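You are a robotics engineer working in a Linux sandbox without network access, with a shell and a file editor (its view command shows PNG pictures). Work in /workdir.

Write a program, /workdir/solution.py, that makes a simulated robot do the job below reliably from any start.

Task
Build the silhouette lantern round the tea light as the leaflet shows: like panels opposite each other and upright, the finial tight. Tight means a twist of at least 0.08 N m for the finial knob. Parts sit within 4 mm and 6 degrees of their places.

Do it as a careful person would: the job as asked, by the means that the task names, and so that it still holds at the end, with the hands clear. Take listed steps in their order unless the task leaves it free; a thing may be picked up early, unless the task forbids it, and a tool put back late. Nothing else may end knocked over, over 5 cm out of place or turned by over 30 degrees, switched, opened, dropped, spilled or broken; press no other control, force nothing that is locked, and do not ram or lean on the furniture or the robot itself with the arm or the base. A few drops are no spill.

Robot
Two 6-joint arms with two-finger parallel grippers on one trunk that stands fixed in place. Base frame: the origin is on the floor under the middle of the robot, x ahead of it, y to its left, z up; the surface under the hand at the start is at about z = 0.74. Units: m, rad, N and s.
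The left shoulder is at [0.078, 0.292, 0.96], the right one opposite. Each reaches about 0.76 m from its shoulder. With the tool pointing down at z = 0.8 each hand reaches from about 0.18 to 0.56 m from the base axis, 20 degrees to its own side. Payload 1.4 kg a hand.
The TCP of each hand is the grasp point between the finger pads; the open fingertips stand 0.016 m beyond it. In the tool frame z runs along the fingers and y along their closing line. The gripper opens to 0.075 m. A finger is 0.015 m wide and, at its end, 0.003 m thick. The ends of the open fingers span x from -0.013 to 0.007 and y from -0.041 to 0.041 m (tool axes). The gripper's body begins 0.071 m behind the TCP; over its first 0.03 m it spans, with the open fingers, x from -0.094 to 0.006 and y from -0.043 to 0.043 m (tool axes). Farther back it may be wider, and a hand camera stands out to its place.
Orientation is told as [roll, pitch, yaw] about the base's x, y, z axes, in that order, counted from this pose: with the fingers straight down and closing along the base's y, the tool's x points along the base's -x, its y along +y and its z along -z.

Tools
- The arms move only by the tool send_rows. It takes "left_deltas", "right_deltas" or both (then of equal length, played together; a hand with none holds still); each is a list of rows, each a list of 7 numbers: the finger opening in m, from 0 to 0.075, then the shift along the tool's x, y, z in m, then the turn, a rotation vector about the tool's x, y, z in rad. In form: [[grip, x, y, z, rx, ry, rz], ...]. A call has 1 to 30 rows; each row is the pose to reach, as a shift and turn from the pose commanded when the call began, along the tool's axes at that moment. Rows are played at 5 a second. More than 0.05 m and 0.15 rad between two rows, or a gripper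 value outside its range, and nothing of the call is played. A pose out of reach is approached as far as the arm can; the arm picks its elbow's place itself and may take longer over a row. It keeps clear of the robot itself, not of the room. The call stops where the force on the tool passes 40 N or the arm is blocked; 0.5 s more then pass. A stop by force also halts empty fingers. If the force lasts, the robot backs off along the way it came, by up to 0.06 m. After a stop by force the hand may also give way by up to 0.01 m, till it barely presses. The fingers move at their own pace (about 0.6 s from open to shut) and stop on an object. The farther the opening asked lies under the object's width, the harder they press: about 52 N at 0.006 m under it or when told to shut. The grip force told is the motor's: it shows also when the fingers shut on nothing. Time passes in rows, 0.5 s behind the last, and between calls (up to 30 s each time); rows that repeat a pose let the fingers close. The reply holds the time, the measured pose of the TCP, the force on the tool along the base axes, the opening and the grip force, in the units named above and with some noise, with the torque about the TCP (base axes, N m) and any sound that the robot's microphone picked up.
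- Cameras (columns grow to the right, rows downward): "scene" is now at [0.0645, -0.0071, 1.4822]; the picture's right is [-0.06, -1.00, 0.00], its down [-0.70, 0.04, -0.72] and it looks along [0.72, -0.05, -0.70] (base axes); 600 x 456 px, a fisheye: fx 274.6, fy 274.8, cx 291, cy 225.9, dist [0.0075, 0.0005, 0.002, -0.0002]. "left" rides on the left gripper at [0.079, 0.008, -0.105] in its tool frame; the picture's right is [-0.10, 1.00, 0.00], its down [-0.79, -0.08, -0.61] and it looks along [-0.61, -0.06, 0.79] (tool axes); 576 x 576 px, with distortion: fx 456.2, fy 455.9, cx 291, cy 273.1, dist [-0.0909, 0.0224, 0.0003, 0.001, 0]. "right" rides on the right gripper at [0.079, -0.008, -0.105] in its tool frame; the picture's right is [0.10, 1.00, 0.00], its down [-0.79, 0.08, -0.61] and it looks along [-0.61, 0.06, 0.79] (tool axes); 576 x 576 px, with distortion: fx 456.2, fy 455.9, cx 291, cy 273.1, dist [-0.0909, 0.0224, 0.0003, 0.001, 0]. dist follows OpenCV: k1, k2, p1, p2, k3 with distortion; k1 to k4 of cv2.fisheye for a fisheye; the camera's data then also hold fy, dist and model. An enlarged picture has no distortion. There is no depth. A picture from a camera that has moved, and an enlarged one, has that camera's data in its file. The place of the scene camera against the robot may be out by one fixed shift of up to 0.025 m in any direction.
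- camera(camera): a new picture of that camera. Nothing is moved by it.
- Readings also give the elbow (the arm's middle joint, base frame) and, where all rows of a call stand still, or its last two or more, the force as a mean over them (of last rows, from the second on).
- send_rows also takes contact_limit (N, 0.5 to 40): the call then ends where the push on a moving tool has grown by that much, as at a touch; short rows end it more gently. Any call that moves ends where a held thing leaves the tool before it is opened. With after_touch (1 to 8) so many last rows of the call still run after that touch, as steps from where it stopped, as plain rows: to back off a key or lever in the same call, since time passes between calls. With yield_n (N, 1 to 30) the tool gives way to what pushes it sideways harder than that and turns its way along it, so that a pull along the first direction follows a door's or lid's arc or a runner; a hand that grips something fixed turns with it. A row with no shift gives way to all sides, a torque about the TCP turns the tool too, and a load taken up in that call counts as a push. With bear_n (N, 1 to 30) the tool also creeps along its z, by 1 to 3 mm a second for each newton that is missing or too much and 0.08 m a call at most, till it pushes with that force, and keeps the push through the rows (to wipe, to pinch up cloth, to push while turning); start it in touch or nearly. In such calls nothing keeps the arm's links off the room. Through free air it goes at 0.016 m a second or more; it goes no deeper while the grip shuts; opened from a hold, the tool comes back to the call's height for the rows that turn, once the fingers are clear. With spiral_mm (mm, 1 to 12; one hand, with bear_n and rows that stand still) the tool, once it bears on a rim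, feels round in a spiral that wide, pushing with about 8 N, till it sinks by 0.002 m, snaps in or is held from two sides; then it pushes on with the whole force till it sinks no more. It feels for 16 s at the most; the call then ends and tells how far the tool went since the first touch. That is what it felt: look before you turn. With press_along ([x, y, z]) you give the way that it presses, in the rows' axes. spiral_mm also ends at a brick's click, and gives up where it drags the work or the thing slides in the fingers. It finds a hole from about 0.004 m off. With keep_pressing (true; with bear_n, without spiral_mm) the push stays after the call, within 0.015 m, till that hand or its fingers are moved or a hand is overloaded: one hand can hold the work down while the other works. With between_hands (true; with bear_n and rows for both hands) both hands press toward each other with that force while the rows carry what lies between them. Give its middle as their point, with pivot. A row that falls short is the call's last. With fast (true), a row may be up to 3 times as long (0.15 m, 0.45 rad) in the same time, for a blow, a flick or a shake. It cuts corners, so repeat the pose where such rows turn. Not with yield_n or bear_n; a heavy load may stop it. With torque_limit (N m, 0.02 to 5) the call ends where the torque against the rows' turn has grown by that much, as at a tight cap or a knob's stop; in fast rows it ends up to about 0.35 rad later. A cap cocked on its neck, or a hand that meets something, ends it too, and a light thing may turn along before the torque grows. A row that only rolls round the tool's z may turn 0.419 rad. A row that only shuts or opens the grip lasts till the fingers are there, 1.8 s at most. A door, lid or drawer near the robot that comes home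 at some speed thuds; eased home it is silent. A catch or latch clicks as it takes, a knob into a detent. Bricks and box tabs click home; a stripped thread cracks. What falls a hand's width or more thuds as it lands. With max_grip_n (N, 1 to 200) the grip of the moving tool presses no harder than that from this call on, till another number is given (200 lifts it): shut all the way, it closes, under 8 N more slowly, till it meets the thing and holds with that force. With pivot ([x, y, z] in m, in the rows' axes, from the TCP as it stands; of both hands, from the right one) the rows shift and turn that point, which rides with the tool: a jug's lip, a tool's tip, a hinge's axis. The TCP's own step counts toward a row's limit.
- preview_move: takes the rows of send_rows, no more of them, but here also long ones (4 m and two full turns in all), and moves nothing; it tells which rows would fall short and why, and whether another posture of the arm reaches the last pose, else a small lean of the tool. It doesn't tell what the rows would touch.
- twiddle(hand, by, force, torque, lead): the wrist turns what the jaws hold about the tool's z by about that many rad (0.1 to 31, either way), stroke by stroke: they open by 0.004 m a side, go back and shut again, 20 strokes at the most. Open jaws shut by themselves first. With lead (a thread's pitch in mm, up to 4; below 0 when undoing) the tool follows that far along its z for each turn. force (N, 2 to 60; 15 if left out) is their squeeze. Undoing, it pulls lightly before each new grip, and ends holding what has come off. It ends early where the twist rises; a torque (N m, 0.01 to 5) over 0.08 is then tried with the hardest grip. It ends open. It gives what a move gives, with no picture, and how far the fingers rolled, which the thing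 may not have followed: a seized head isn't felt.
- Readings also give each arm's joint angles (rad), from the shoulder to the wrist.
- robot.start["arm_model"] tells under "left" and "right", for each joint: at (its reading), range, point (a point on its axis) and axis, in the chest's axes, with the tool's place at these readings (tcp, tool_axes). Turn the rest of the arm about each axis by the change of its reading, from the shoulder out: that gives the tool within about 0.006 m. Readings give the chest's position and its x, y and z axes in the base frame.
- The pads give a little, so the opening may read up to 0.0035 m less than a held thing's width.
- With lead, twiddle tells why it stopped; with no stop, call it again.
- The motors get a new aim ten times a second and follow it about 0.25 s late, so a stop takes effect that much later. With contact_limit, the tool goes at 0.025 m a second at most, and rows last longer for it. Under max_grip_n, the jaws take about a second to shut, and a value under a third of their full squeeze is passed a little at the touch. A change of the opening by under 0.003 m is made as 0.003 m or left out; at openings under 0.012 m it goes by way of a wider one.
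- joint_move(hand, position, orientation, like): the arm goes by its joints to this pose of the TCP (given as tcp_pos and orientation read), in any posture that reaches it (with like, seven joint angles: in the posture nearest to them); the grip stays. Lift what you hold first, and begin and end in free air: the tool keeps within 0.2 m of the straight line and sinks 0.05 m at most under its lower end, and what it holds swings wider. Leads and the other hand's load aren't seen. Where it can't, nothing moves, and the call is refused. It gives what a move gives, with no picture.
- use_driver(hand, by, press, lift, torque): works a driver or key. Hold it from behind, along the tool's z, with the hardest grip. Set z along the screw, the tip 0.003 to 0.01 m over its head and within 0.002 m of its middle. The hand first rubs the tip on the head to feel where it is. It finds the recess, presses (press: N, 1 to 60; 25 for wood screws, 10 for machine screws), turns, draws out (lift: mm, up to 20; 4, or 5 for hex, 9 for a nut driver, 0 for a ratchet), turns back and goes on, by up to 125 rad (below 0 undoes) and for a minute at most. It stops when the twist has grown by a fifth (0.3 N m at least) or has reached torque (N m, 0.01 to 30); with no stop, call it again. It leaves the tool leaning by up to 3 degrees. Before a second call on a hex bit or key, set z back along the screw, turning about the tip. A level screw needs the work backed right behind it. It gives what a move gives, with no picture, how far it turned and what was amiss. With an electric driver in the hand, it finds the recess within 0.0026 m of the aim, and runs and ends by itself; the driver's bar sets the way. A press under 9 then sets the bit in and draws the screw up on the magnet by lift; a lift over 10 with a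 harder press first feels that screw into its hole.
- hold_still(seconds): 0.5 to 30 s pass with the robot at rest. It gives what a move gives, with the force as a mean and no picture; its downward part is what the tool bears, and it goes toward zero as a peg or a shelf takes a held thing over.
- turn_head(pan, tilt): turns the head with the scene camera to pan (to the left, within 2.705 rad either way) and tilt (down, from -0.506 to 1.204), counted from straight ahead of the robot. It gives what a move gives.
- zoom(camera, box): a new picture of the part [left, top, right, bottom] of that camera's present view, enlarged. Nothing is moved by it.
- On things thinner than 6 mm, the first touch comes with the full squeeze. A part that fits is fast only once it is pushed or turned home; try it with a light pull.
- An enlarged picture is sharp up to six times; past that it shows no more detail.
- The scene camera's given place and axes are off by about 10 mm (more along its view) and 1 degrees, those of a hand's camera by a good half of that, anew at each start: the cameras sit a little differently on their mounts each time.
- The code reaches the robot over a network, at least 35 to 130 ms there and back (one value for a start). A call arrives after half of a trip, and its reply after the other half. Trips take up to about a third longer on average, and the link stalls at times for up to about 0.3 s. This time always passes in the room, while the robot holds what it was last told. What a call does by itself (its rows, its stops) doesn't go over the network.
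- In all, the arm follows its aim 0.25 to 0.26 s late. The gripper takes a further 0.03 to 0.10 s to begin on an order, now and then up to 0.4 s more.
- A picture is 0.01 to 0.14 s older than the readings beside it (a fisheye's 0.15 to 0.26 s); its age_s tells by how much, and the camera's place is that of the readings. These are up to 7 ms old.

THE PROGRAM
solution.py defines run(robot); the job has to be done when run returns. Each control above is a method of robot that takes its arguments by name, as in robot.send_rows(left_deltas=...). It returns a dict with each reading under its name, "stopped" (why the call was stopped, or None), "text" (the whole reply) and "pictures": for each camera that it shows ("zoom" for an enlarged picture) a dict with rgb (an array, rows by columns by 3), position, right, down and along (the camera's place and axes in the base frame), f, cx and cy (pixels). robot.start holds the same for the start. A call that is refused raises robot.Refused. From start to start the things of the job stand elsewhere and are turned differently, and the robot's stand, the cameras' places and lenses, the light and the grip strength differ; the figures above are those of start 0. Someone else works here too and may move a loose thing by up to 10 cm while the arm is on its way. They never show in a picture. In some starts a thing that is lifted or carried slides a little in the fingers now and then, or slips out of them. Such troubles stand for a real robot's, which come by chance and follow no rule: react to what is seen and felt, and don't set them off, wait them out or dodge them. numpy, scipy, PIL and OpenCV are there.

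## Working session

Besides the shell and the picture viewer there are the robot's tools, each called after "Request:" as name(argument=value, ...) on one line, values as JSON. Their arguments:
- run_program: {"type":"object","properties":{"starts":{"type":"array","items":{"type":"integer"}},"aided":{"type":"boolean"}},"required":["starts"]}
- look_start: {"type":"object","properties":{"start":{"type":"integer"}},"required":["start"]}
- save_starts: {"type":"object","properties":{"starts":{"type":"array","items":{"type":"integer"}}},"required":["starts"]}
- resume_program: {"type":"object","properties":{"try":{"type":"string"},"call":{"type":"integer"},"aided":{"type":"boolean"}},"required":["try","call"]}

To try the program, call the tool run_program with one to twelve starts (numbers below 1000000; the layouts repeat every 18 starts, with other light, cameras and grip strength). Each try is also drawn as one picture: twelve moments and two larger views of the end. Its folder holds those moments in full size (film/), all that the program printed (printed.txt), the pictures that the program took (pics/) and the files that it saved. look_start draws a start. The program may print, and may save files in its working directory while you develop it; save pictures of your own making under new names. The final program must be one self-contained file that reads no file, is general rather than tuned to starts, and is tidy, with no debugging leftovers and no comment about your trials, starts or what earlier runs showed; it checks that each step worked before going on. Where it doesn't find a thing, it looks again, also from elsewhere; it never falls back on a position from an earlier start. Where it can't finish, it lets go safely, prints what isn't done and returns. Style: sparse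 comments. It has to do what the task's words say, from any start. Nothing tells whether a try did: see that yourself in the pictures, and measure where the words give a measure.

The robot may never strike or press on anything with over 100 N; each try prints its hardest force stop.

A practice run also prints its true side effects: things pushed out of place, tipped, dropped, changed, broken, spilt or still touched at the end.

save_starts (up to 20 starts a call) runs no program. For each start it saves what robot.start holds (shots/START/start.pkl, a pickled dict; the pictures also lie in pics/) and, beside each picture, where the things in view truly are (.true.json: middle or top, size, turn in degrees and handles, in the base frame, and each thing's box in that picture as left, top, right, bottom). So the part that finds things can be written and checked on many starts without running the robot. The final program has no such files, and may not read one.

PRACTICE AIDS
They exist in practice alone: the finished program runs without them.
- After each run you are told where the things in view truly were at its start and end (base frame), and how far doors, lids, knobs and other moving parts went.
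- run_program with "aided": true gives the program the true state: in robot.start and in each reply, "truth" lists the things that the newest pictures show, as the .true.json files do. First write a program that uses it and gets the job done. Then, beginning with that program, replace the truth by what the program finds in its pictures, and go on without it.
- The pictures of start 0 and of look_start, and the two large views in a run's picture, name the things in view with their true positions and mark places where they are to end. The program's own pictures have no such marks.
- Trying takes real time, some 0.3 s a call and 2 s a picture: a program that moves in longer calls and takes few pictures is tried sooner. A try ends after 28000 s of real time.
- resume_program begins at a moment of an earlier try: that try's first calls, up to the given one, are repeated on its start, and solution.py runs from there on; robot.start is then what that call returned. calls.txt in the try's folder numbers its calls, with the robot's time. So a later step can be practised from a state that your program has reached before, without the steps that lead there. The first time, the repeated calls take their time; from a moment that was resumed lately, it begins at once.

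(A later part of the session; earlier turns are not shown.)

```bash
cd /workdir && wc -l src/*.py dev/*.py && cat build.sh
```

```text
   101 src/a_geom.py
    70 src/b_shape.py
   223 src/c_vision.py
   111 src/d_models.py
   240 src/e_arm.py
   116 src/f_room.py
   110 src/g_parts.py
   224 src/h_bench.py
   248 src/h_survey.py
   307 src/i_fit.py
    61 src/j_run.py
    25 dev/ba.py
    23 dev/ba2.py
    23 dev/basefit.py
    38 dev/common.py
    25 dev/exp1.py
     6 dev/exp10.py
    60 dev/exp2.py
    65 dev/exp3.py
    55 dev/exp4.py
    12 dev/exp5.py
    77 dev/exp6.py
    11 dev/exp7.py
    16 dev/exp8.py
    21 dev/exp9.py
    28 dev/fake.py
    62 dev/fing.py
    30 dev/fric.py
    13 dev/grip.py
   126 dev/harness.py
    25 dev/kfit.py
    22 dev/kin.py
    50 dev/lash.py
    20 dev/main.py
    28 dev/off.py
     9 dev/pan.py
    27 dev/plans.py
    17 dev/plot.py
     6 dev/resume.py
     8 dev/sum.py
    64 dev/trk.py
  2803 total
#!/bin/bash
# ./build.sh            -> final solution.py ; ./build.sh exp.py -> dev build with harness + experiment
cd /workdir
if [ -z "$1" ]; then cat src/*.py > solution.py; else cat src/*.py dev/harness.py "$@" > solution.py; fi
python3 -m py_compile solution.py && wc -l solution.py
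```

```bash
cd /workdir && cat src/a_geom.py src/b_shape.py src/c_vision.py
```

```text
from functools import lru_cache

import numpy as np
from PIL import Image, ImageDraw
from scipy import ndimage as ndi
from scipy.optimize import least_squares
from scipy.sparse.csgraph import dijkstra
from scipy.spatial import ConvexHull
from scipy.spatial.transform import Rotation

MM = 0.001
DEG = np.pi / 180
EX, EY, EZ = np.eye(3)
DOWN = np.diag([-1.0, 1.0, -1.0])


class Failed(Exception):
    pass


class Dropped(Failed):
    pass


# ---------------------------------------------------------------- geometry

def unit(v):
    return v / np.linalg.norm(v, axis=-1, keepdims=True)


def turn(w):
    a = np.sqrt(w[0] ** 2 + w[1] ** 2 + w[2] ** 2)
    if a < 1e-12:
        return np.eye(3)
    k = np.array([[0, -w[2], w[1]], [w[2], 0, -w[0]], [-w[1], w[0], 0]]) / a
    return np.eye(3) + np.sin(a) * k + (1 - np.cos(a)) * k @ k


def turn_of(R):
    return Rotation.from_matrix(R[:3, :3]).as_rotvec()


def pose(p=(0, 0, 0), R=None):
    T = np.eye(4)
    T[:3, 3] = p
    if R is not None:
        T[:3, :3] = R
    return T


def twist(x):
    return pose(x[:3], turn(x[3:6]))


def twist_of(T):
    return np.r_[T[:3, 3], turn_of(T)]


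def inv(T):
    return pose(-T[:3, :3].T @ T[:3, 3], T[:3, :3].T)


def apply(T, P):
    return np.asarray(P, float) @ T[:3, :3].T + T[:3, 3]


def gap(A, B):
    """Shift and turn from pose A to pose B, in the outer frame."""
    return np.r_[B[:3, 3] - A[:3, 3], turn_of(B[:3, :3] @ A[:3, :3].T)]


def nudged(T, d):
    d = np.r_[d, np.zeros(6 - len(d))]
    return pose(T[:3, 3] + d[:3], turn(d[3:]) @ T[:3, :3])


def swung(T, point, w):
    """Pose T turned by the rotation vector w about a point of the outer frame."""
    return pose(point, turn(w)) @ pose(-np.asarray(point)) @ T


def between(A, B, n):
    return [nudged(A, gap(A, B) * k / n) for k in range(1, n + 1)]


def jacobian(fn, x, step=1e-6):
    y = fn(x)
    return y, np.stack([(fn(x + step * e) - y) / step for e in np.eye(len(x))], -1)


def wrap(a, period=2 * np.pi):
    return (a + period / 2) % period - period / 2


def level_axes(T):
    return turn(np.arctan2(T[1, 0], T[0, 0]) * EZ)


def squared(T, like, turns):
    """Pose T, turned about its z by whole parts of a turn to come nearest to another."""
    return max((T @ pose(R=turn(2 * np.pi * k / turns * EZ)) for k in range(turns)), key=lambda P: P[:3, 0] @ like[:3, 0])


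# ---------------------------------------------------------------- shapes

DARK = np.ones(3) / np.sqrt(3)
ANY = np.zeros(3)


def edge(a, b, face, out, behind=ANY, tint=ANY, step=3 * MM):
    """Samples of an edge: point, tangent, face normal, way off the face, a normal that has to
    look away from the camera, and the colour change met on leaving the face."""
    a, b = np.asarray(a, float), np.asarray(b, float)
    n = max(1, round(np.linalg.norm(b - a) / step))
    points = a + (b - a) * (0.05 + 0.9 * (np.arange(n)[:, None] + 0.5) / n)
    return np.c_[points, np.tile(np.r_[unit(b - a), face, out, behind, tint], (n, 1))]


def outline(points, tint=ANY, folds=None, step=3 * MM):
    """The edges of a convex piece: its silhouette and, if a tint is given for them, its sharp folds."""
    hull = ConvexHull(points)
    normals, found = hull.equations[:, :3], []
    for i, corners in enumerate(hull.simplices):
        for k, j in enumerate(hull.neighbors[i]):
            cos = normals[i] @ normals[j]
            if cos < 0.9999:
                a, b = hull.points[np.delete(corners, k)]
                out = unit(normals[j] - cos * normals[i])
                found.append(edge(a, b, normals[i], out, normals[j], tint, step))
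                if folds is not None and cos < 0.9 and tuple(normals[i, ::-1]) > tuple(normals[j, ::-1]):
                    found.append(edge(a, b, normals[i], out, -normals[j], folds, step))
    return np.vstack(found)


def square(centre, half, inward, tint, step):
    sign = -1 if inward else 1
    return np.vstack([edge(centre + half * (d - e), centre + half * (d + e), EZ, sign * d, ANY, tint, step)
                      for d, e in ((EX, EY), (EY, EX), (-EX, EY), (-EY, EX))])


def box(xs, ys, zs):
    return np.array([[x, y, z] for x in xs for y in ys for z in zs]) * MM


def lathe(profile, n=36):
    a = np.arange(n) * 2 * np.pi / n
    return np.vstack([np.c_[r * np.cos(a), r * np.sin(a), np.full(n, z)] for r, z in profile]) * MM


class Shape:
    """Convex pieces, which hide and obstruct, and the edges that are looked for in pictures."""

    def __init__(self, pieces, edges=(), black=False):
        self.pieces, self.black = pieces, black
        self.planes = [np.unique(ConvexHull(p).equations.round(7), axis=0) for p in pieces]
        self.edges = np.vstack(edges) if len(edges) else np.zeros((0, 18))


class Frame:
    """A pose, in the world or on a parent; with a spread it is free to be fitted."""

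    def __init__(self, T, spread=None, parent=None, shape=None):
        self.T, self.parent, self.shape = T, parent, shape
        self.spread = None if spread is None else np.asarray(spread, float) * MM
        self.support = 0.0

    def world(self):
        return self.T if self.parent is None else self.parent.world() @ self.T

    def chain(self):
        return [self] + (self.parent.chain() if self.parent else [])


# ---------------------------------------------------------------- model fitting in pictures

class View:
    def __init__(self, picture, eye=None):
        self.rgb, self.f = picture["rgb"], picture["f"]
        self.centre = np.array([picture["cx"], picture["cy"]])
        self.size = np.array(self.rgb.shape[1::-1])
        self.eye = eye or Frame(told_pose(picture))
        self.tone = np.sqrt(self.rgb.astype(np.float32) + 4)
        self.soft = ndi.gaussian_filter(self.tone, (0.9, 0.9, 0))
        self.grain = float(np.median(np.abs(self.soft[:, 2:] - self.soft[:, :-2])))
        self.slopes = {}

    def pixels(self, world):
        P = apply(inv(self.eye.world()), world)
        return P[..., :2] / np.maximum(P[..., 2:], 1e-3) * self.f + self.centre

    def rays(self, uv):
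        uv = (np.asarray(uv, float) - self.centre) / self.f
        return unit(np.concatenate([uv, np.ones_like(uv[..., :1])], -1)) @ self.eye.world()[:3, :3].T

    def holds(self, uv, margin=5):
        return ((uv > margin) & (uv < self.size - 1 - margin)).all(-1)

    def colours(self, uv):
        at = [uv[..., 1], uv[..., 0]]
        return np.stack([ndi.map_coordinates(self.soft[..., k], at, order=1, mode="nearest") for k in range(3)], -1)

    def slope(self, blur):
        if blur not in self.slopes:
            smooth = ndi.gaussian_filter(self.tone, (blur, blur, 0))
            self.slopes[blur] = np.stack(np.gradient(smooth, axis=(1, 0)), -1) * 2.5 * blur
        return self.slopes[blur]


def told_pose(picture):
    u, _, vt = np.linalg.svd(np.array([picture["right"], picture["down"], picture["along"]]).T)
    return pose(picture["position"], u @ vt)


def ray_hits(origin, points, body, swell):
    """For rays from origin (0) through points (1): where each first enters the body, else inf."""
    back = inv(body.world())
    start = apply(back, origin)
    ways = apply(back, points) - start
    first = np.full(len(points), np.inf)
    for planes in body.shape.planes:
        height = planes[:, :3] @ start + planes[:, 3] - swell
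        if (height < 0).all():
            continue
        rate = ways @ planes[:, :3].T
        t = -height / np.where(np.abs(rate) < 1e-12, 1e-12, rate)
        enter = np.where(rate < 0, t, 0).max(1)
        leave = np.where(rate >= 0, t, np.inf).min(1)
        first = np.where(enter < leave, np.minimum(first, enter), first)
    return first


def visible_edges(view, body, others):
    T, origin = body.world(), view.eye.world()[:3, 3]
    E = body.shape.edges
    towards = unit(apply(inv(T), origin) - E[:, :3])
    E = E[((E[:, 6:9] * towards).sum(1) > 0) & ((E[:, 12:15] * towards).sum(1) <= 0)]
    E = E[view.holds(view.pixels(apply(T, E[:, :3])))]
    points = apply(T, E[:, :3])
    keep = ray_hits(origin, points, body, -0.15 * MM) > 0.999
    for other in others:
        if other is not body:
            hit = ray_hits(origin, points, other, 0)
            keep &= np.isinf(hit) if body.shape.black and other.shape.black else hit > 0.997
    return E[keep]


def projected(view, T, E):
    points = apply(T, E[:, :3])
    uv = view.pixels(points)
    along = unit(view.pixels(points + 1e-5 * E[:, 3:6] @ T[:3, :3].T) - uv)
    normal = np.c_[-along[:, 1], along[:, 0]]
    outward = view.pixels(points + 1e-5 * E[:, 9:12] @ T[:3, :3].T) - uv
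    return uv, normal * np.where((normal * outward).sum(1) < 0, -1, 1)[:, None]


def contrast(change, tint):
    return np.where(tint.any(-1), (change * tint).sum(-1), np.linalg.norm(change, axis=-1))


def edge_score(view, uv, normal, tint, blur):
    """How well edges with these normals show at uv (any leading axes), from 0 to 1."""
    at = np.clip(np.rint(uv).astype(int), 0, view.size - 1)
    slope = view.slope(blur)[at[..., 1], at[..., 0]]
    across = contrast((slope * normal[..., None, :]).sum(-1), tint)
    along = np.linalg.norm(slope[..., 0] * normal[..., 1:] - slope[..., 1] * normal[..., :1], axis=-1)
    across = np.maximum(across - along, 0)
    return across / (across + 0.8) * view.holds(uv, 0)


def best_shift(view, uv, normal, tint, reach):
    shift, pick = np.zeros(2), slice(None, None, 1 + len(uv) // 160)
    while reach > 2:
        step = max(1, int(np.ceil(reach / 18)))
        line = np.arange(-np.ceil(reach / step), np.ceil(reach / step) + 1) * step
        grid = np.stack(np.meshgrid(line, line), -1).reshape(-1, 2)
        score = edge_score(view, uv[pick] + shift + grid[:, None], normal[pick], tint[pick], 1 + (step > 1) + (step > 3))
        shift = shift + grid[np.argmax(score.mean(1) * (1 - 0.15 * (grid ** 2).sum(1) / reach ** 2))]
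        reach = 1.5 * step
    return shift


def pose_scores(view, E, poses, blur):
    """The edge score of a body at each of many poses."""
    E, scores = E[::1 + len(E) // 150], []
    for T in np.array_split(inv(view.eye.world()) @ poses, 1 + len(poses) // 1500):
        P, along, out = (E[:, k:k + 3] @ T[:, :3, :3].transpose(0, 2, 1) for k in (0, 3, 9))
        P = P + T[:, None, :3, 3]
        xy = P[..., :2] / np.maximum(P[..., 2:], 1e-3)
        normal = unit(along[..., :2] - xy * along[..., 2:])[..., ::-1] * [-1, 1]
        normal *= np.sign((normal * (out[..., :2] - xy * out[..., 2:])).sum(-1, keepdims=True))
        scores.append(edge_score(view, xy * view.f + view.centre, normal, E[:, 15:], blur).mean(1))
    return np.concatenate(scores)


def grid(*lines):
    """Poses for all combinations of shifts along x, y, z and turns about them."""
    x = np.stack(np.meshgrid(*lines, indexing="ij"), -1).reshape(-1, 6)
    poses = np.tile(np.eye(4), (len(x), 1, 1))
    poses[:, :3, 3], poses[:, :3, :3] = x[:, :3], Rotation.from_rotvec(x[:, 3:]).as_matrix()
    return poses


def span(reach, step):
    return np.arange(-round(reach / step), round(reach / step) + 1) * step


def seek(views, body, bodies, poses, soft=0.6):
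    """The one of these poses in the world at which the body's edges show best, and its score."""
    total, count = np.zeros(len(poses)), 1e-9
    for view in views:
        E = visible_edges(view, body, bodies)
        if len(E) > 8:
            scale = view.f / np.linalg.norm(body.world()[:3, 3] - view.eye.world()[:3, 3])
            total += len(E) * pose_scores(view, E, poses, int(np.clip(soft * MM * scale + 0.5, 1, 3)))
            count += len(E)
    return poses[total.argmax()], total.max() / count


def find_edges(view, uv, normal, tint, reach):
    s = np.arange(-np.ceil(reach) - 1.5, np.ceil(reach) + 1.6, 0.5)
    along = np.c_[-normal[:, 1], normal[:, 0]][:, None]
    line = uv[:, None] + s[:, None] * normal[:, None]
    profile = sum(view.colours(line + k * along) for k in (-2.2, 0, 2.2)) / 3
    rise, s = contrast(profile[:, 4:] - profile[:, :-4], tint[:, None]), s[2:-2]
    a, b, c = rise[:, :-2], rise[:, 1:-1], rise[:, 2:]
    merit = np.where((b >= a) & (b >= c), b * np.exp(-0.5 * (s[1:-1] / reach) ** 2), -1)
    rows, i = np.arange(len(uv)), merit.argmax(1)
    a, b, c = a[rows, i], b[rows, i], c[rows, i]
    offset = s[1:-1][i] + 0.25 * (a - c) / np.minimum(a - 2 * b + c, -1e-6)
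    floor = 0.06 + 3 * view.grain
    weight = np.clip(b / floor - 1, 0, 1) * (merit[rows, i] > 0)
    return uv + np.clip(offset, s[0], s[-1])[:, None] * normal, weight


def fit(views, bodies, reach, pairs, stages=(1.0, 0.7, 0.45, 0.3, 0.3)):
    """Moves the free frames of the views and bodies till the bodies' edges lie on those of the
    pictures. reach (m) is how far a body may appear from where it is expected. Each body's
    support becomes the share of its visible edges that was found."""
    free = []
    for frame in [f for start in [v.eye for v in views] + bodies for f in start.chain()]:
        if frame.spread is not None and frame not in free:
            free.append(frame)
    priors = [f.T for f in free]
    matches = []
    for stage, width in enumerate(stages):
        matches = []
        for view, body in pairs:
            E = visible_edges(view, body, bodies)
            if len(E) < 4:
                continue
            T = body.world()
            scale = view.f / np.linalg.norm(apply(T, E[:, :3].mean(0)) - view.eye.world()[:3, 3])
            uv, normal = projected(view, T, E)
            if stage < 2:
                uv = uv + best_shift(view, uv, normal, E[:, 15:], reach * scale / (1 + 3 * stage))
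            leash = max(1.5, width * (1.2 * MM + 0.15 * reach * (stage < 2)) * scale + 0.6)
            found, weight = find_edges(view, uv, normal, E[:, 15:], leash)
            matches.append((view, body, E, found, normal, weight, leash, 0.4 + 0.12 * MM * scale))
        for _ in range(4):
            adjust(free, priors, matches)
    for body in bodies:
        body.shares = {}
    for view, body, E, found, normal, weight, _, noise in matches:
        miss = ((view.pixels(apply(body.world(), E[:, :3])) - found) * normal).sum(1)
        body.shares[view] = (((np.abs(miss) < 1.5 * noise) & (weight > 0.3)).sum(), len(E))
    for body in bodies:
        hits, total = np.sum([(0, 4), *body.shares.values()], 0)
        body.support = hits / total
    return matches


def adjust(free, priors, matches):
    if not free:
        return
    spread = np.concatenate([f.spread for f in free])
    H = np.diag(spread ** -2)
    g = np.concatenate([twist_of(inv(T) @ f.T) for T, f in zip(priors, free)]) / spread ** 2
    for view, body, E, found, normal, weight, leash, noise in matches:
        points, eye = apply(body.world(), E[:, :3]), view.eye.world()
        P = apply(inv(eye), points)
        miss = ((P[:, :2] / P[:, 2:] * view.f + view.centre - found) * normal).sum(1)
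        pull = np.c_[normal, -(normal * P[:, :2]).sum(1) / P[:, 2]] * view.f / P[:, 2:] @ eye[:3, :3].T
        J = np.zeros((len(E), len(spread)))
        for sign, start in ((1, body), (-1, view.eye)):
            for frame in start.chain():
                if frame in free:
                    F, k = frame.world(), 6 * free.index(frame)
                    J[:, k:k + 6] += sign * np.c_[pull @ F[:3, :3], np.cross(points - F[:3, 3], pull) @ F[:3, :3]]
        w = weight / (1 + (miss / (0.3 * leash)) ** 2) / noise ** 2
        H += J.T @ (J * w[:, None])
        g += J.T @ (w * miss)
    step = -np.linalg.solve(H, g)
    for k, frame in enumerate(free):
        frame.T = frame.T @ twist(step[6 * k:6 * k + 6])
```

```bash
cd /workdir && cat src/d_models.py src/e_arm.py
```

```text
# ---------------------------------------------------------------- the kit and the gripper (mm)

PAPER = unit(np.array([0.2, 0.3, 0.9]))
SOCKET = 36 * MM
BASE_HEIGHT = 26 * MM
TABLE_TOP, BOARD_TOP, BOARD_HALF = 0.74, 0.749, np.array([0.15, 0.33])
CORNERS = [np.array([a, b, 0]) * SOCKET for a, b in ((1, -1), (1, 1), (-1, -1), (-1, 1))]


def base_shape():
    a = np.arange(40) * np.pi / 20
    ring = [edge(r * MM * (d - 0.05 * e) + 6.2 * MM * EZ, r * MM * (d + 0.05 * e) + 6.2 * MM * EZ, EZ, s * d, s * d)
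            for d, e in zip(np.c_[np.cos(a), np.sin(a), 0 * a], np.c_[-np.sin(a), np.cos(a), 0 * a])
            for r, s in ((22.6, 1), (20.4, -1))]
    holes = [square(c, 6.25 * MM, True, -DARK, 2.2 * MM) for c in CORNERS]
    sides = outline(box((-54, 54), (-54, 54), (-18, -1)), ANY, ANY)
    edges = [square(ANY, 54 * MM, False, ANY, 4 * MM), sides[np.abs(sides[:, 5]) > 0.5], *holes, *ring]
    return Shape([box((-54, 54), (-54, 54), (-26, 0))], edges)


def post_shape():
    """Origin at the middle of its foot."""
    tenon, shaft = box((-5.7, 5.7), (-5.7, 5.7), (0, 20)), box((-5.85, 5.85), (-5.85, 5.85), (20, 108))
    E, F = outline(tenon, DARK, step=0.8 * MM), outline(shaft, DARK, step=2.5 * MM)
    edges = [E[E[:, 2] < 0.1 * MM], E[np.abs(E[:, 5]) > 0.5][::3], F[np.abs(F[:, 5]) > 0.5]]
    crown = np.array([[5.9, -5.9], [5.9, -1.7], [3.2, -1.7], [3.2, 1.7], [5.9, 1.7], [5.9, 5.9]])
    for k in range(4):
        line = np.c_[crown, np.full(6, 108)] * MM @ turn(k * 90 * DEG * EZ)
        edges += [edge(a, b, EZ, unit(np.cross(b - a, EZ)), step=1.4 * MM) for a, b in zip(line, line[1:])]
    return Shape([tenon, shaft], edges, black=True)


def panel_shape():
    """Origin at the middle of its lower edge, x along that edge."""
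    plate = box((-32.5, 32.5), (-1.2, 1.2), (0, 86))
    edges = [outline(plate, folds=ANY)]
    for side in (1, -1):
        window = box((-26.5, 26.5), (1.2 * side,), (6, 80))[[0, 1, 3, 2, 0]]
        for a, b in zip(window, window[1:]):
            inward = unit(window[:4].mean(0) - (a + b) / 2)
            edges.append(edge(a, b, side * EY, inward, inward, PAPER))
    return Shape([plate], edges)


def turned_shape(profiles):
    edges = []
    for profile in profiles:
        wide = max(profile)[0] > 5
        E = outline(lathe(profile, 36 if wide else 12), ANY, ANY, 2.5 * MM)
        crowded = wide & (np.hypot(E[:, 0], E[:, 1]) < 4 * MM) & (np.arctan2(E[:, 1], E[:, 0]) % (40 * DEG) > 10 * DEG)
        edges.append(E[~crowded])
    return Shape([lathe(p, 12) for p in profiles], edges)


def roof_shape():
    skirt = box((-46, 46), (-46, 46), (0, 7))
    hat = np.vstack([box((-48, 48), (-48, 48), (7, 9)), box((-14, 14), (-14, 14), (30,))])
    knob = turned_shape([[(13.9, 30), (13.9, 49)], [(2.9, 49), (2.9, 54), (2, 55)]])
    edges = np.vstack([outline(skirt, step=4 * MM), outline(hat, ANY, ANY, 4 * MM), knob.edges])
    hidden = np.isclose(edges[:, 2, None], np.array([30, 49]) * MM).any(1) & (edges[:, 8] < -0.5)
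    return Shape([skirt, hat] + knob.pieces, [edges[~hidden]])


def finger_shape(opening):
    edges = []
    for side in (1, -1):
        tip, kink, shoulder, nail, heel, back = (
            np.array([[4.5, 2.2, 14.9], [6.6, 6.3, -14.6], [7, 19.5, -46], [4.5, -0.6, 14.9], [-8.2, -0.6, 14.7],
                      [-34.6, 0.3, -18.9]]) * MM + opening / 2 * EY) * [1, side, 1]
        out = side * EY
        edges += [edge(tip, kink, EX, out, ANY, DARK), edge(kink, shoulder, EX, out, ANY, DARK),
                  edge(nail, tip, EX, EZ, ANY, DARK, 1.4 * MM), edge(nail, heel, -out, EZ, ANY, DARK),
                  edge(heel, back, -out, -EX, ANY, DARK)]
    return Shape([], edges)


@lru_cache(None)
def gripper_shape(opening):
    y = opening / 2 - 0.6
    pieces = [box((-94, 7), (-47, 47), (-101, -71)), box((-84, -14), (-30, 30), (-205, -101)),
              box((-14, 80), (-12, 12), (-135, -123)), box((79, 111), (-22, 22), (-145, -112))]
    for side in (1, -1):
        levels = [box(xs, (side * y, side * (y + t)), zs) for xs, t, zs in (
            ((-10, 6), 4, (16,)), ((-34, 7), 8, (-14.6,)), ((-62, 8), 20, (-42,)), ((-94, 8), 28, (-54, -72)))]
        pieces += [np.vstack(pair) for pair in zip(levels, levels[1:])]
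    return Shape(pieces, black=True)


BASE, POST, PANEL, ROOF = base_shape(), post_shape(), panel_shape(), roof_shape()
LIGHT = turned_shape([[(18, 0), (19, 1), (19, 18)], [(1.9, 18), (3.6, 23.5), (0.6, 35)]])
FINIAL = turned_shape([[(11, 0), (11, 8)], [(11, 8.2), (13, 12.3), (13, 21.3), (8.1, 28.3), (2.7, 31)]])
RACK = Shape([box((-15, 15), (-88, 88), (0, 24))])
HOLDER = Shape([box((-25, 25), (-8, 8), (0, 14))])
BOARD = Shape([box((-400, 400), (-700, 700), (-50, 0))])
LEAFLET = Shape([box((0, 100), (-220, 220), (0, 275))])
TRUNK = Shape([box((-200, 135), (-380, 380), (0, 855)), box((-200, 45), (-150, 150), (855, 1600))])
HOLES = Shape([box((-6.5, 6.5), (-6.5, 6.5), (-1, -0.1)) + c for c in CORNERS], black=True)

# Colours that tell where to look for a thing: the colour, points of the thing, and the share of them that is enough.
LOOKS = {
    BASE: [("grey", box((-50, -25, 25, 50), (-50, -25, 25, 50), (0,)), 1)],
    POST: [("black", box((-2.5, 2.5), (-2.5, 2.5), range(45, 108, 10)), 1),
           ("lit", box((0,), (-16, 16), (50, 70, 90)), 0.7), ("lit", box((-3, 3), (-3, 3), (122, 128)), 0.7)],
    PANEL: [("warm", np.r_[box((-29.5, 29.5), (0,), range(23, 84, 12)), box(range(-20, 21, 10), (0,), (83,))], 1),
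            ("white", box(range(-22, 23, 11), (0,), range(28, 78, 12)), 0.3)],
    ROOF: [("copper", box((-44, -22, 22, 44), (-44, -22, 22, 44), (9,)), 1)],
    LIGHT: [("white", lathe([(15, 4), (15, 16)], 10), 1)],
    FINIAL: [("brass", lathe([(8, 4), (10, 12), (10, 20)], 8), 0.85)],
}


# ---------------------------------------------------------------- arms

JOINTS = [0, 1, 3, 4, 5, 6]
OPEN = 0.075
LEVER = np.array([1, 1, 1, 0.15, 0.15, 0.15])
STIFFNESS = np.array([80, 80, 80, 10, 10, 10])


def upright(yaw, lean):
    """Tool axes with the closing line level, the camera behind and the fingers leaning ahead."""
    return turn(yaw * EZ) @ turn(-lean * EY) @ DOWN


def framing(lens, eye, points, margin):
    """The square part of a camera's picture that holds these points."""
    P = apply(inv(eye), points)
    xy = P[:, :2] / np.maximum(P[:, 2:], 0.01)
    r = np.maximum(np.linalg.norm(xy, axis=1, keepdims=True), 1e-9)
    if lens["model"] == "fisheye":
        xy = xy * np.arctan(r) / r
    else:
        xy = xy * (1 + lens["dist"][0] * np.minimum(r, 1) ** 2 + lens["dist"][1] * np.minimum(r, 1) ** 4)
    size = np.array(lens["rgb"].shape[1::-1])
    uv = np.clip(xy * lens["f"] + [lens["cx"], lens["cy"]], 0, size)
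    side = np.ptp(uv, axis=0).max() + 2 * margin * lens["f"] / max(P[:, 2].mean(), 0.05)
    side = np.clip(side, 70, size.min())
    corner = np.clip((uv.min(0) + uv.max(0) - side) / 2, 0, size - side)
    return [float(c) for c in (*corner, *(corner + side))]


class Arm:
    def __init__(self, robot, name):
        self.robot, self.name, self.side = robot, name, 1 if name == "left" else -1
        model, chest = robot.start["arm_model"][name], np.array(robot.start["chest position"])
        self.zero = np.array(model["at"])[JOINTS]
        self.points = np.array(model["point"])[JOINTS] + chest
        self.axes = unit(np.array(model["axis"])[JOINTS])
        self.low, self.high = np.array(model["range"])[JOINTS].T
        u, _, vt = np.linalg.svd(np.array(model["tool_axes"]).T)
        self.rest = pose(np.array(model["tcp"]) + chest, u @ vt)
        self.errors, self.sightings, self.patch = np.zeros(15), [], np.eye(4)
        self.hand, self.load = Frame(np.eye(4)), None
        self.lash, self.bearing = 0.0, 0.0
        self.note(robot.start)
        self.lens = robot.start["pictures"][name]
        self.eye = Frame(inv(self.told) @ told_pose(self.lens), parent=self.hand)
        self.command, self.aim, self.grip = self.told, self.q, OPEN
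        self.sag = np.array([0, -4, -3, 0, 0, 0]) * MM
        self.drag = np.array([9, 23, 15, 14, 11, 12]) * MM
        self.wide = self.joints(pose([0.17, self.side * 0.58, 1.0], upright(self.side, 0)))

    def links(self, q):
        T, axes, points = np.eye(4), [], []
        for axis, point, angle in zip(self.axes, self.points, q - self.zero):
            axes.append(T[:3, :3] @ axis)
            points.append(apply(T, point))
            R = turn(axis * angle)
            T = T @ pose(point - R @ point, R)
        return T @ self.rest, np.array(axes), np.array(points)

    def forward(self, q):
        return self.links(q)[0]

    def rates(self, q):
        T, axes, points = self.links(q)
        return T, np.r_[np.cross(axes, T[:3, 3] - points).T, axes.T]

    def inverse(self, goal, q):
        for _ in range(25):
            T, J = self.rates(q)
            miss = gap(T, goal)
            if np.abs(miss).max() < 2e-6:
                return q
            q = q + np.clip(np.linalg.solve(J.T @ J + 1e-6 * np.eye(6), J.T @ miss), -0.4, 0.4)
        return None

    def modelled(self, q, errors):
        return pose(errors[6:9]) @ self.forward(q + errors[:6]) @ twist(errors[9:])

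    def tool(self, q):
        """Where the tool truly is at these joint readings, as far as the camera has told."""
        return self.modelled(q, self.errors) @ self.patch

    def leeway(self, q):
        return min((q - self.low).min(), (self.high - q).min(), q[2] - 0.25)

    def joints(self, goal, near=None, margin=0.02):
        if near is None:
            bearing = np.arctan2(*(goal[:3, 3] - self.points[0])[1::-1])
            yaw = np.arctan2(-goal[0, 1], goal[1, 1])
            near = np.array([-self.side * bearing, 0.8, 1.1, 1.2, 1.57, self.side * wrap(yaw - bearing)])
        e = self.errors
        q = self.inverse(pose(-e[6:9]) @ goal @ inv(twist(e[9:]) @ self.patch), near + e[:6])
        return None if q is None or self.leeway(q - e[:6]) < margin else q - e[:6]

    def learn(self, lasting=True):
        """Takes in the hand's pose as a picture has just shown it."""
        if lasting:
            self.sightings = [s for s in self.sightings if np.abs(s[0] - self.q).max() > 0.06][-19:]
            self.sightings.append((self.q, self.hand.T))
            spread = np.array([50] * 6 + [20] * 3 + [2.5] * 3 + [8] * 3) * MM

            def misses(errors):
                rows = [gap(self.modelled(q, errors), T) * LEVER / (0.8 * MM) for q, T in self.sightings]
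                return np.concatenate(rows + [errors / spread])

            for _ in range(3 if len(self.sightings) < 8 else 1):
                miss, J = jacobian(misses, self.errors)
                w = (1 + (miss / 3) ** 2) ** -0.25
                self.errors = self.errors - np.linalg.lstsq(J * w[:, None], miss * w, rcond=None)[0]
        self.patch = inv(self.modelled(self.q, self.errors)) @ self.hand.T

    def note(self, reply):
        R = Rotation.from_euler("xyz", reply[self.name + "_orientation"]).as_matrix()
        self.told = pose(reply[self.name + "_tcp_pos"], R @ DOWN)
        read = np.array(reply[self.name + "_joint angles"])[JOINTS]
        q = self.inverse(self.told, read)
        self.motors = read if q is None else q
        self.bearing = np.clip(self.bearing, self.motors[0] - self.lash, self.motors[0] + self.lash)
        self.q = np.r_[self.bearing, self.motors[1:]]
        self.width = reply[self.name + "_gripper_width"]
        self.hand.T, self.hand.shape = self.tool(self.q), gripper_shape(round(self.width / MM))
        self.reply = reply

    def jump(self, q):
        """Goes there by the joints, which also makes the commanded pose known."""
        T = self.forward(q)
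        angles = Rotation.from_matrix(T[:3, :3] @ DOWN).as_euler("xyz")
        self.note(self.robot.joint_move(hand=self.name, position=T[:3, 3].tolist(), orientation=angles.tolist(),
                                        like=np.insert(q, 2, 0).tolist()))
        self.command, self.aim = T, q

    def play(self, aims, rest=1, **options):
        """Sends joint aims as rows; says whether all were played."""
        rows, last = [], self.aim
        for aim in aims:
            aim = np.clip(aim, self.low + 0.004, self.high - 0.004)
            step = gap(self.forward(last), self.forward(aim))
            n = int(max(np.linalg.norm(step[:3]) / 0.04, np.linalg.norm(step[3:]) / 0.13)) + 1
            rows += list(np.linspace(last, aim, n + 1)[1:])
            last = aim
        rows += [last] * rest
        for k in range(0, len(rows), 30):
            part = rows[k:k + 30]
            deltas = [[self.grip, *twist_of(inv(self.command) @ self.forward(q))] for q in part]
            reply = self.robot.send_rows(**{self.name + "_deltas": deltas}, **options)
            self.note(reply)
            if self.load and self.width < max(self.load.kind.width - 6 * MM, 0.5 * MM):
                self.command, self.aim = self.told, self.motors
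                raise Dropped("the %s has slipped out of the fingers" % self.load.name)
            if reply["stopped"] or "out of reach" in reply["text"]:
                self.command, self.aim = self.told, self.motors
                return False
            self.command, self.aim = self.forward(part[-1]), part[-1]
        return True

    def follow(self, path, loads=None):
        """Moves through joint positions, leading each joint by what its friction and its load take."""
        aims, last, way, lead = [], self.q, np.zeros(6), self.drag + self.lash * np.eye(6)[0]
        for k, q in enumerate(path):
            ahead = path[min(k + 3, len(path) - 1)] - last
            if way[0] * ahead[0] < -0.0012:
                self.bearing = last[0]
            way = np.where(np.abs(ahead) > 0.0012, np.sign(ahead), way)
            aims.append(q + self.sag + way * lead + (0 if loads is None else loads[k] / STIFFNESS))
            last = q
        first, done = self.q, self.play(aims)
        if done and loads is None:
            miss = np.clip(last - self.q, -0.008, 0.008) * (np.abs(last - first) > 0.003)
            self.sag, self.drag = self.sag + 0.2 * miss, np.clip(self.drag + 0.12 * miss * way, 0.004, 0.04)
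        return done

    def path(self, poses):
        qs = [self.q]
        for T in poses:
            qs.append(self.joints(T, qs[-1], 0.0))
            if qs[-1] is None:
                raise Failed("a pose is out of reach")
        return qs[1:]

    def slide(self, goal, step=8 * MM):
        n = int(np.abs(gap(self.hand.T, goal) * LEVER).max() / step) + 2
        return self.follow(self.path(between(self.hand.T, goal, n)))

    def press(self, poses, point, force, start=None):
        """Goes through the poses while a point of the hand pushes with a force that grows from start."""
        path = self.path(poses)
        forces = np.linspace(force if start is None else start, force, len(path) + 1)[1:]
        loads = []
        for q, F in zip(path, forces):
            T, J = self.rates(q)
            loads.append(J.T @ np.r_[F, np.cross(T[:3, :3] @ point, F)])
        return self.follow(path, loads)

    def reach(self, goal, tolerance, point=ANY, tries=3):
        for _ in range(tries):
            if np.abs((apply(self.hand.T, point) - apply(goal, point)) * [1, 1, 0.7]).max() > tolerance:
                self.slide(goal)

    def carry(self, pose_of_load):
        return self.slide(pose_of_load @ inv(self.load.T))

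    def push(self, pose_of_load, rows, point, force, start=None):
        """Moves the load to a pose while a point of it pushes with a force."""
        poses = between(self.hand.T, pose_of_load @ inv(self.load.T), rows)
        return self.press(poses, apply(self.load.T, point), force, start)

    def relax(self):
        self.play([self.motors + self.sag])

    def set_grip(self, opening, **options):
        self.grip = float(opening)
        self.play([], **options)

    def view(self, points, margin):
        corners = framing(self.lens, self.eye.world(), points, margin)
        return View(self.robot.zoom(camera=self.name, box=corners)["pictures"]["zoom"], self.eye)

    def calibrate(self):
        """Finds the camera's place on the gripper from the fingers' outlines."""
        shots = []
        for opening in (0.04, OPEN):
            self.set_grip(opening)
            self.play([], rest=3)
            picture = self.robot.zoom(camera=self.name, box=[40, 76, 540, 576])["pictures"]["zoom"]
            shots.append((picture, finger_shape(self.width)))
        best = None
        for depth in (0, -8 * MM, 8 * MM):
            eye = Frame(self.eye.T @ pose(depth * EZ), [4, 4, 8, 7, 7, 7])
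            views = [View(picture, eye) for picture, _ in shots]
            fingers = [Frame(np.eye(4), shape=shape) for _, shape in shots]
            fit(views, fingers, 14 * MM, list(zip(views, fingers)))
            support = np.mean([f.support for f in fingers])
            if best is None or support > best[0]:
                best = support, eye.T
        if best[0] > 0.6:
            self.eye.T = best[1]
        return best[0] > 0.6
```

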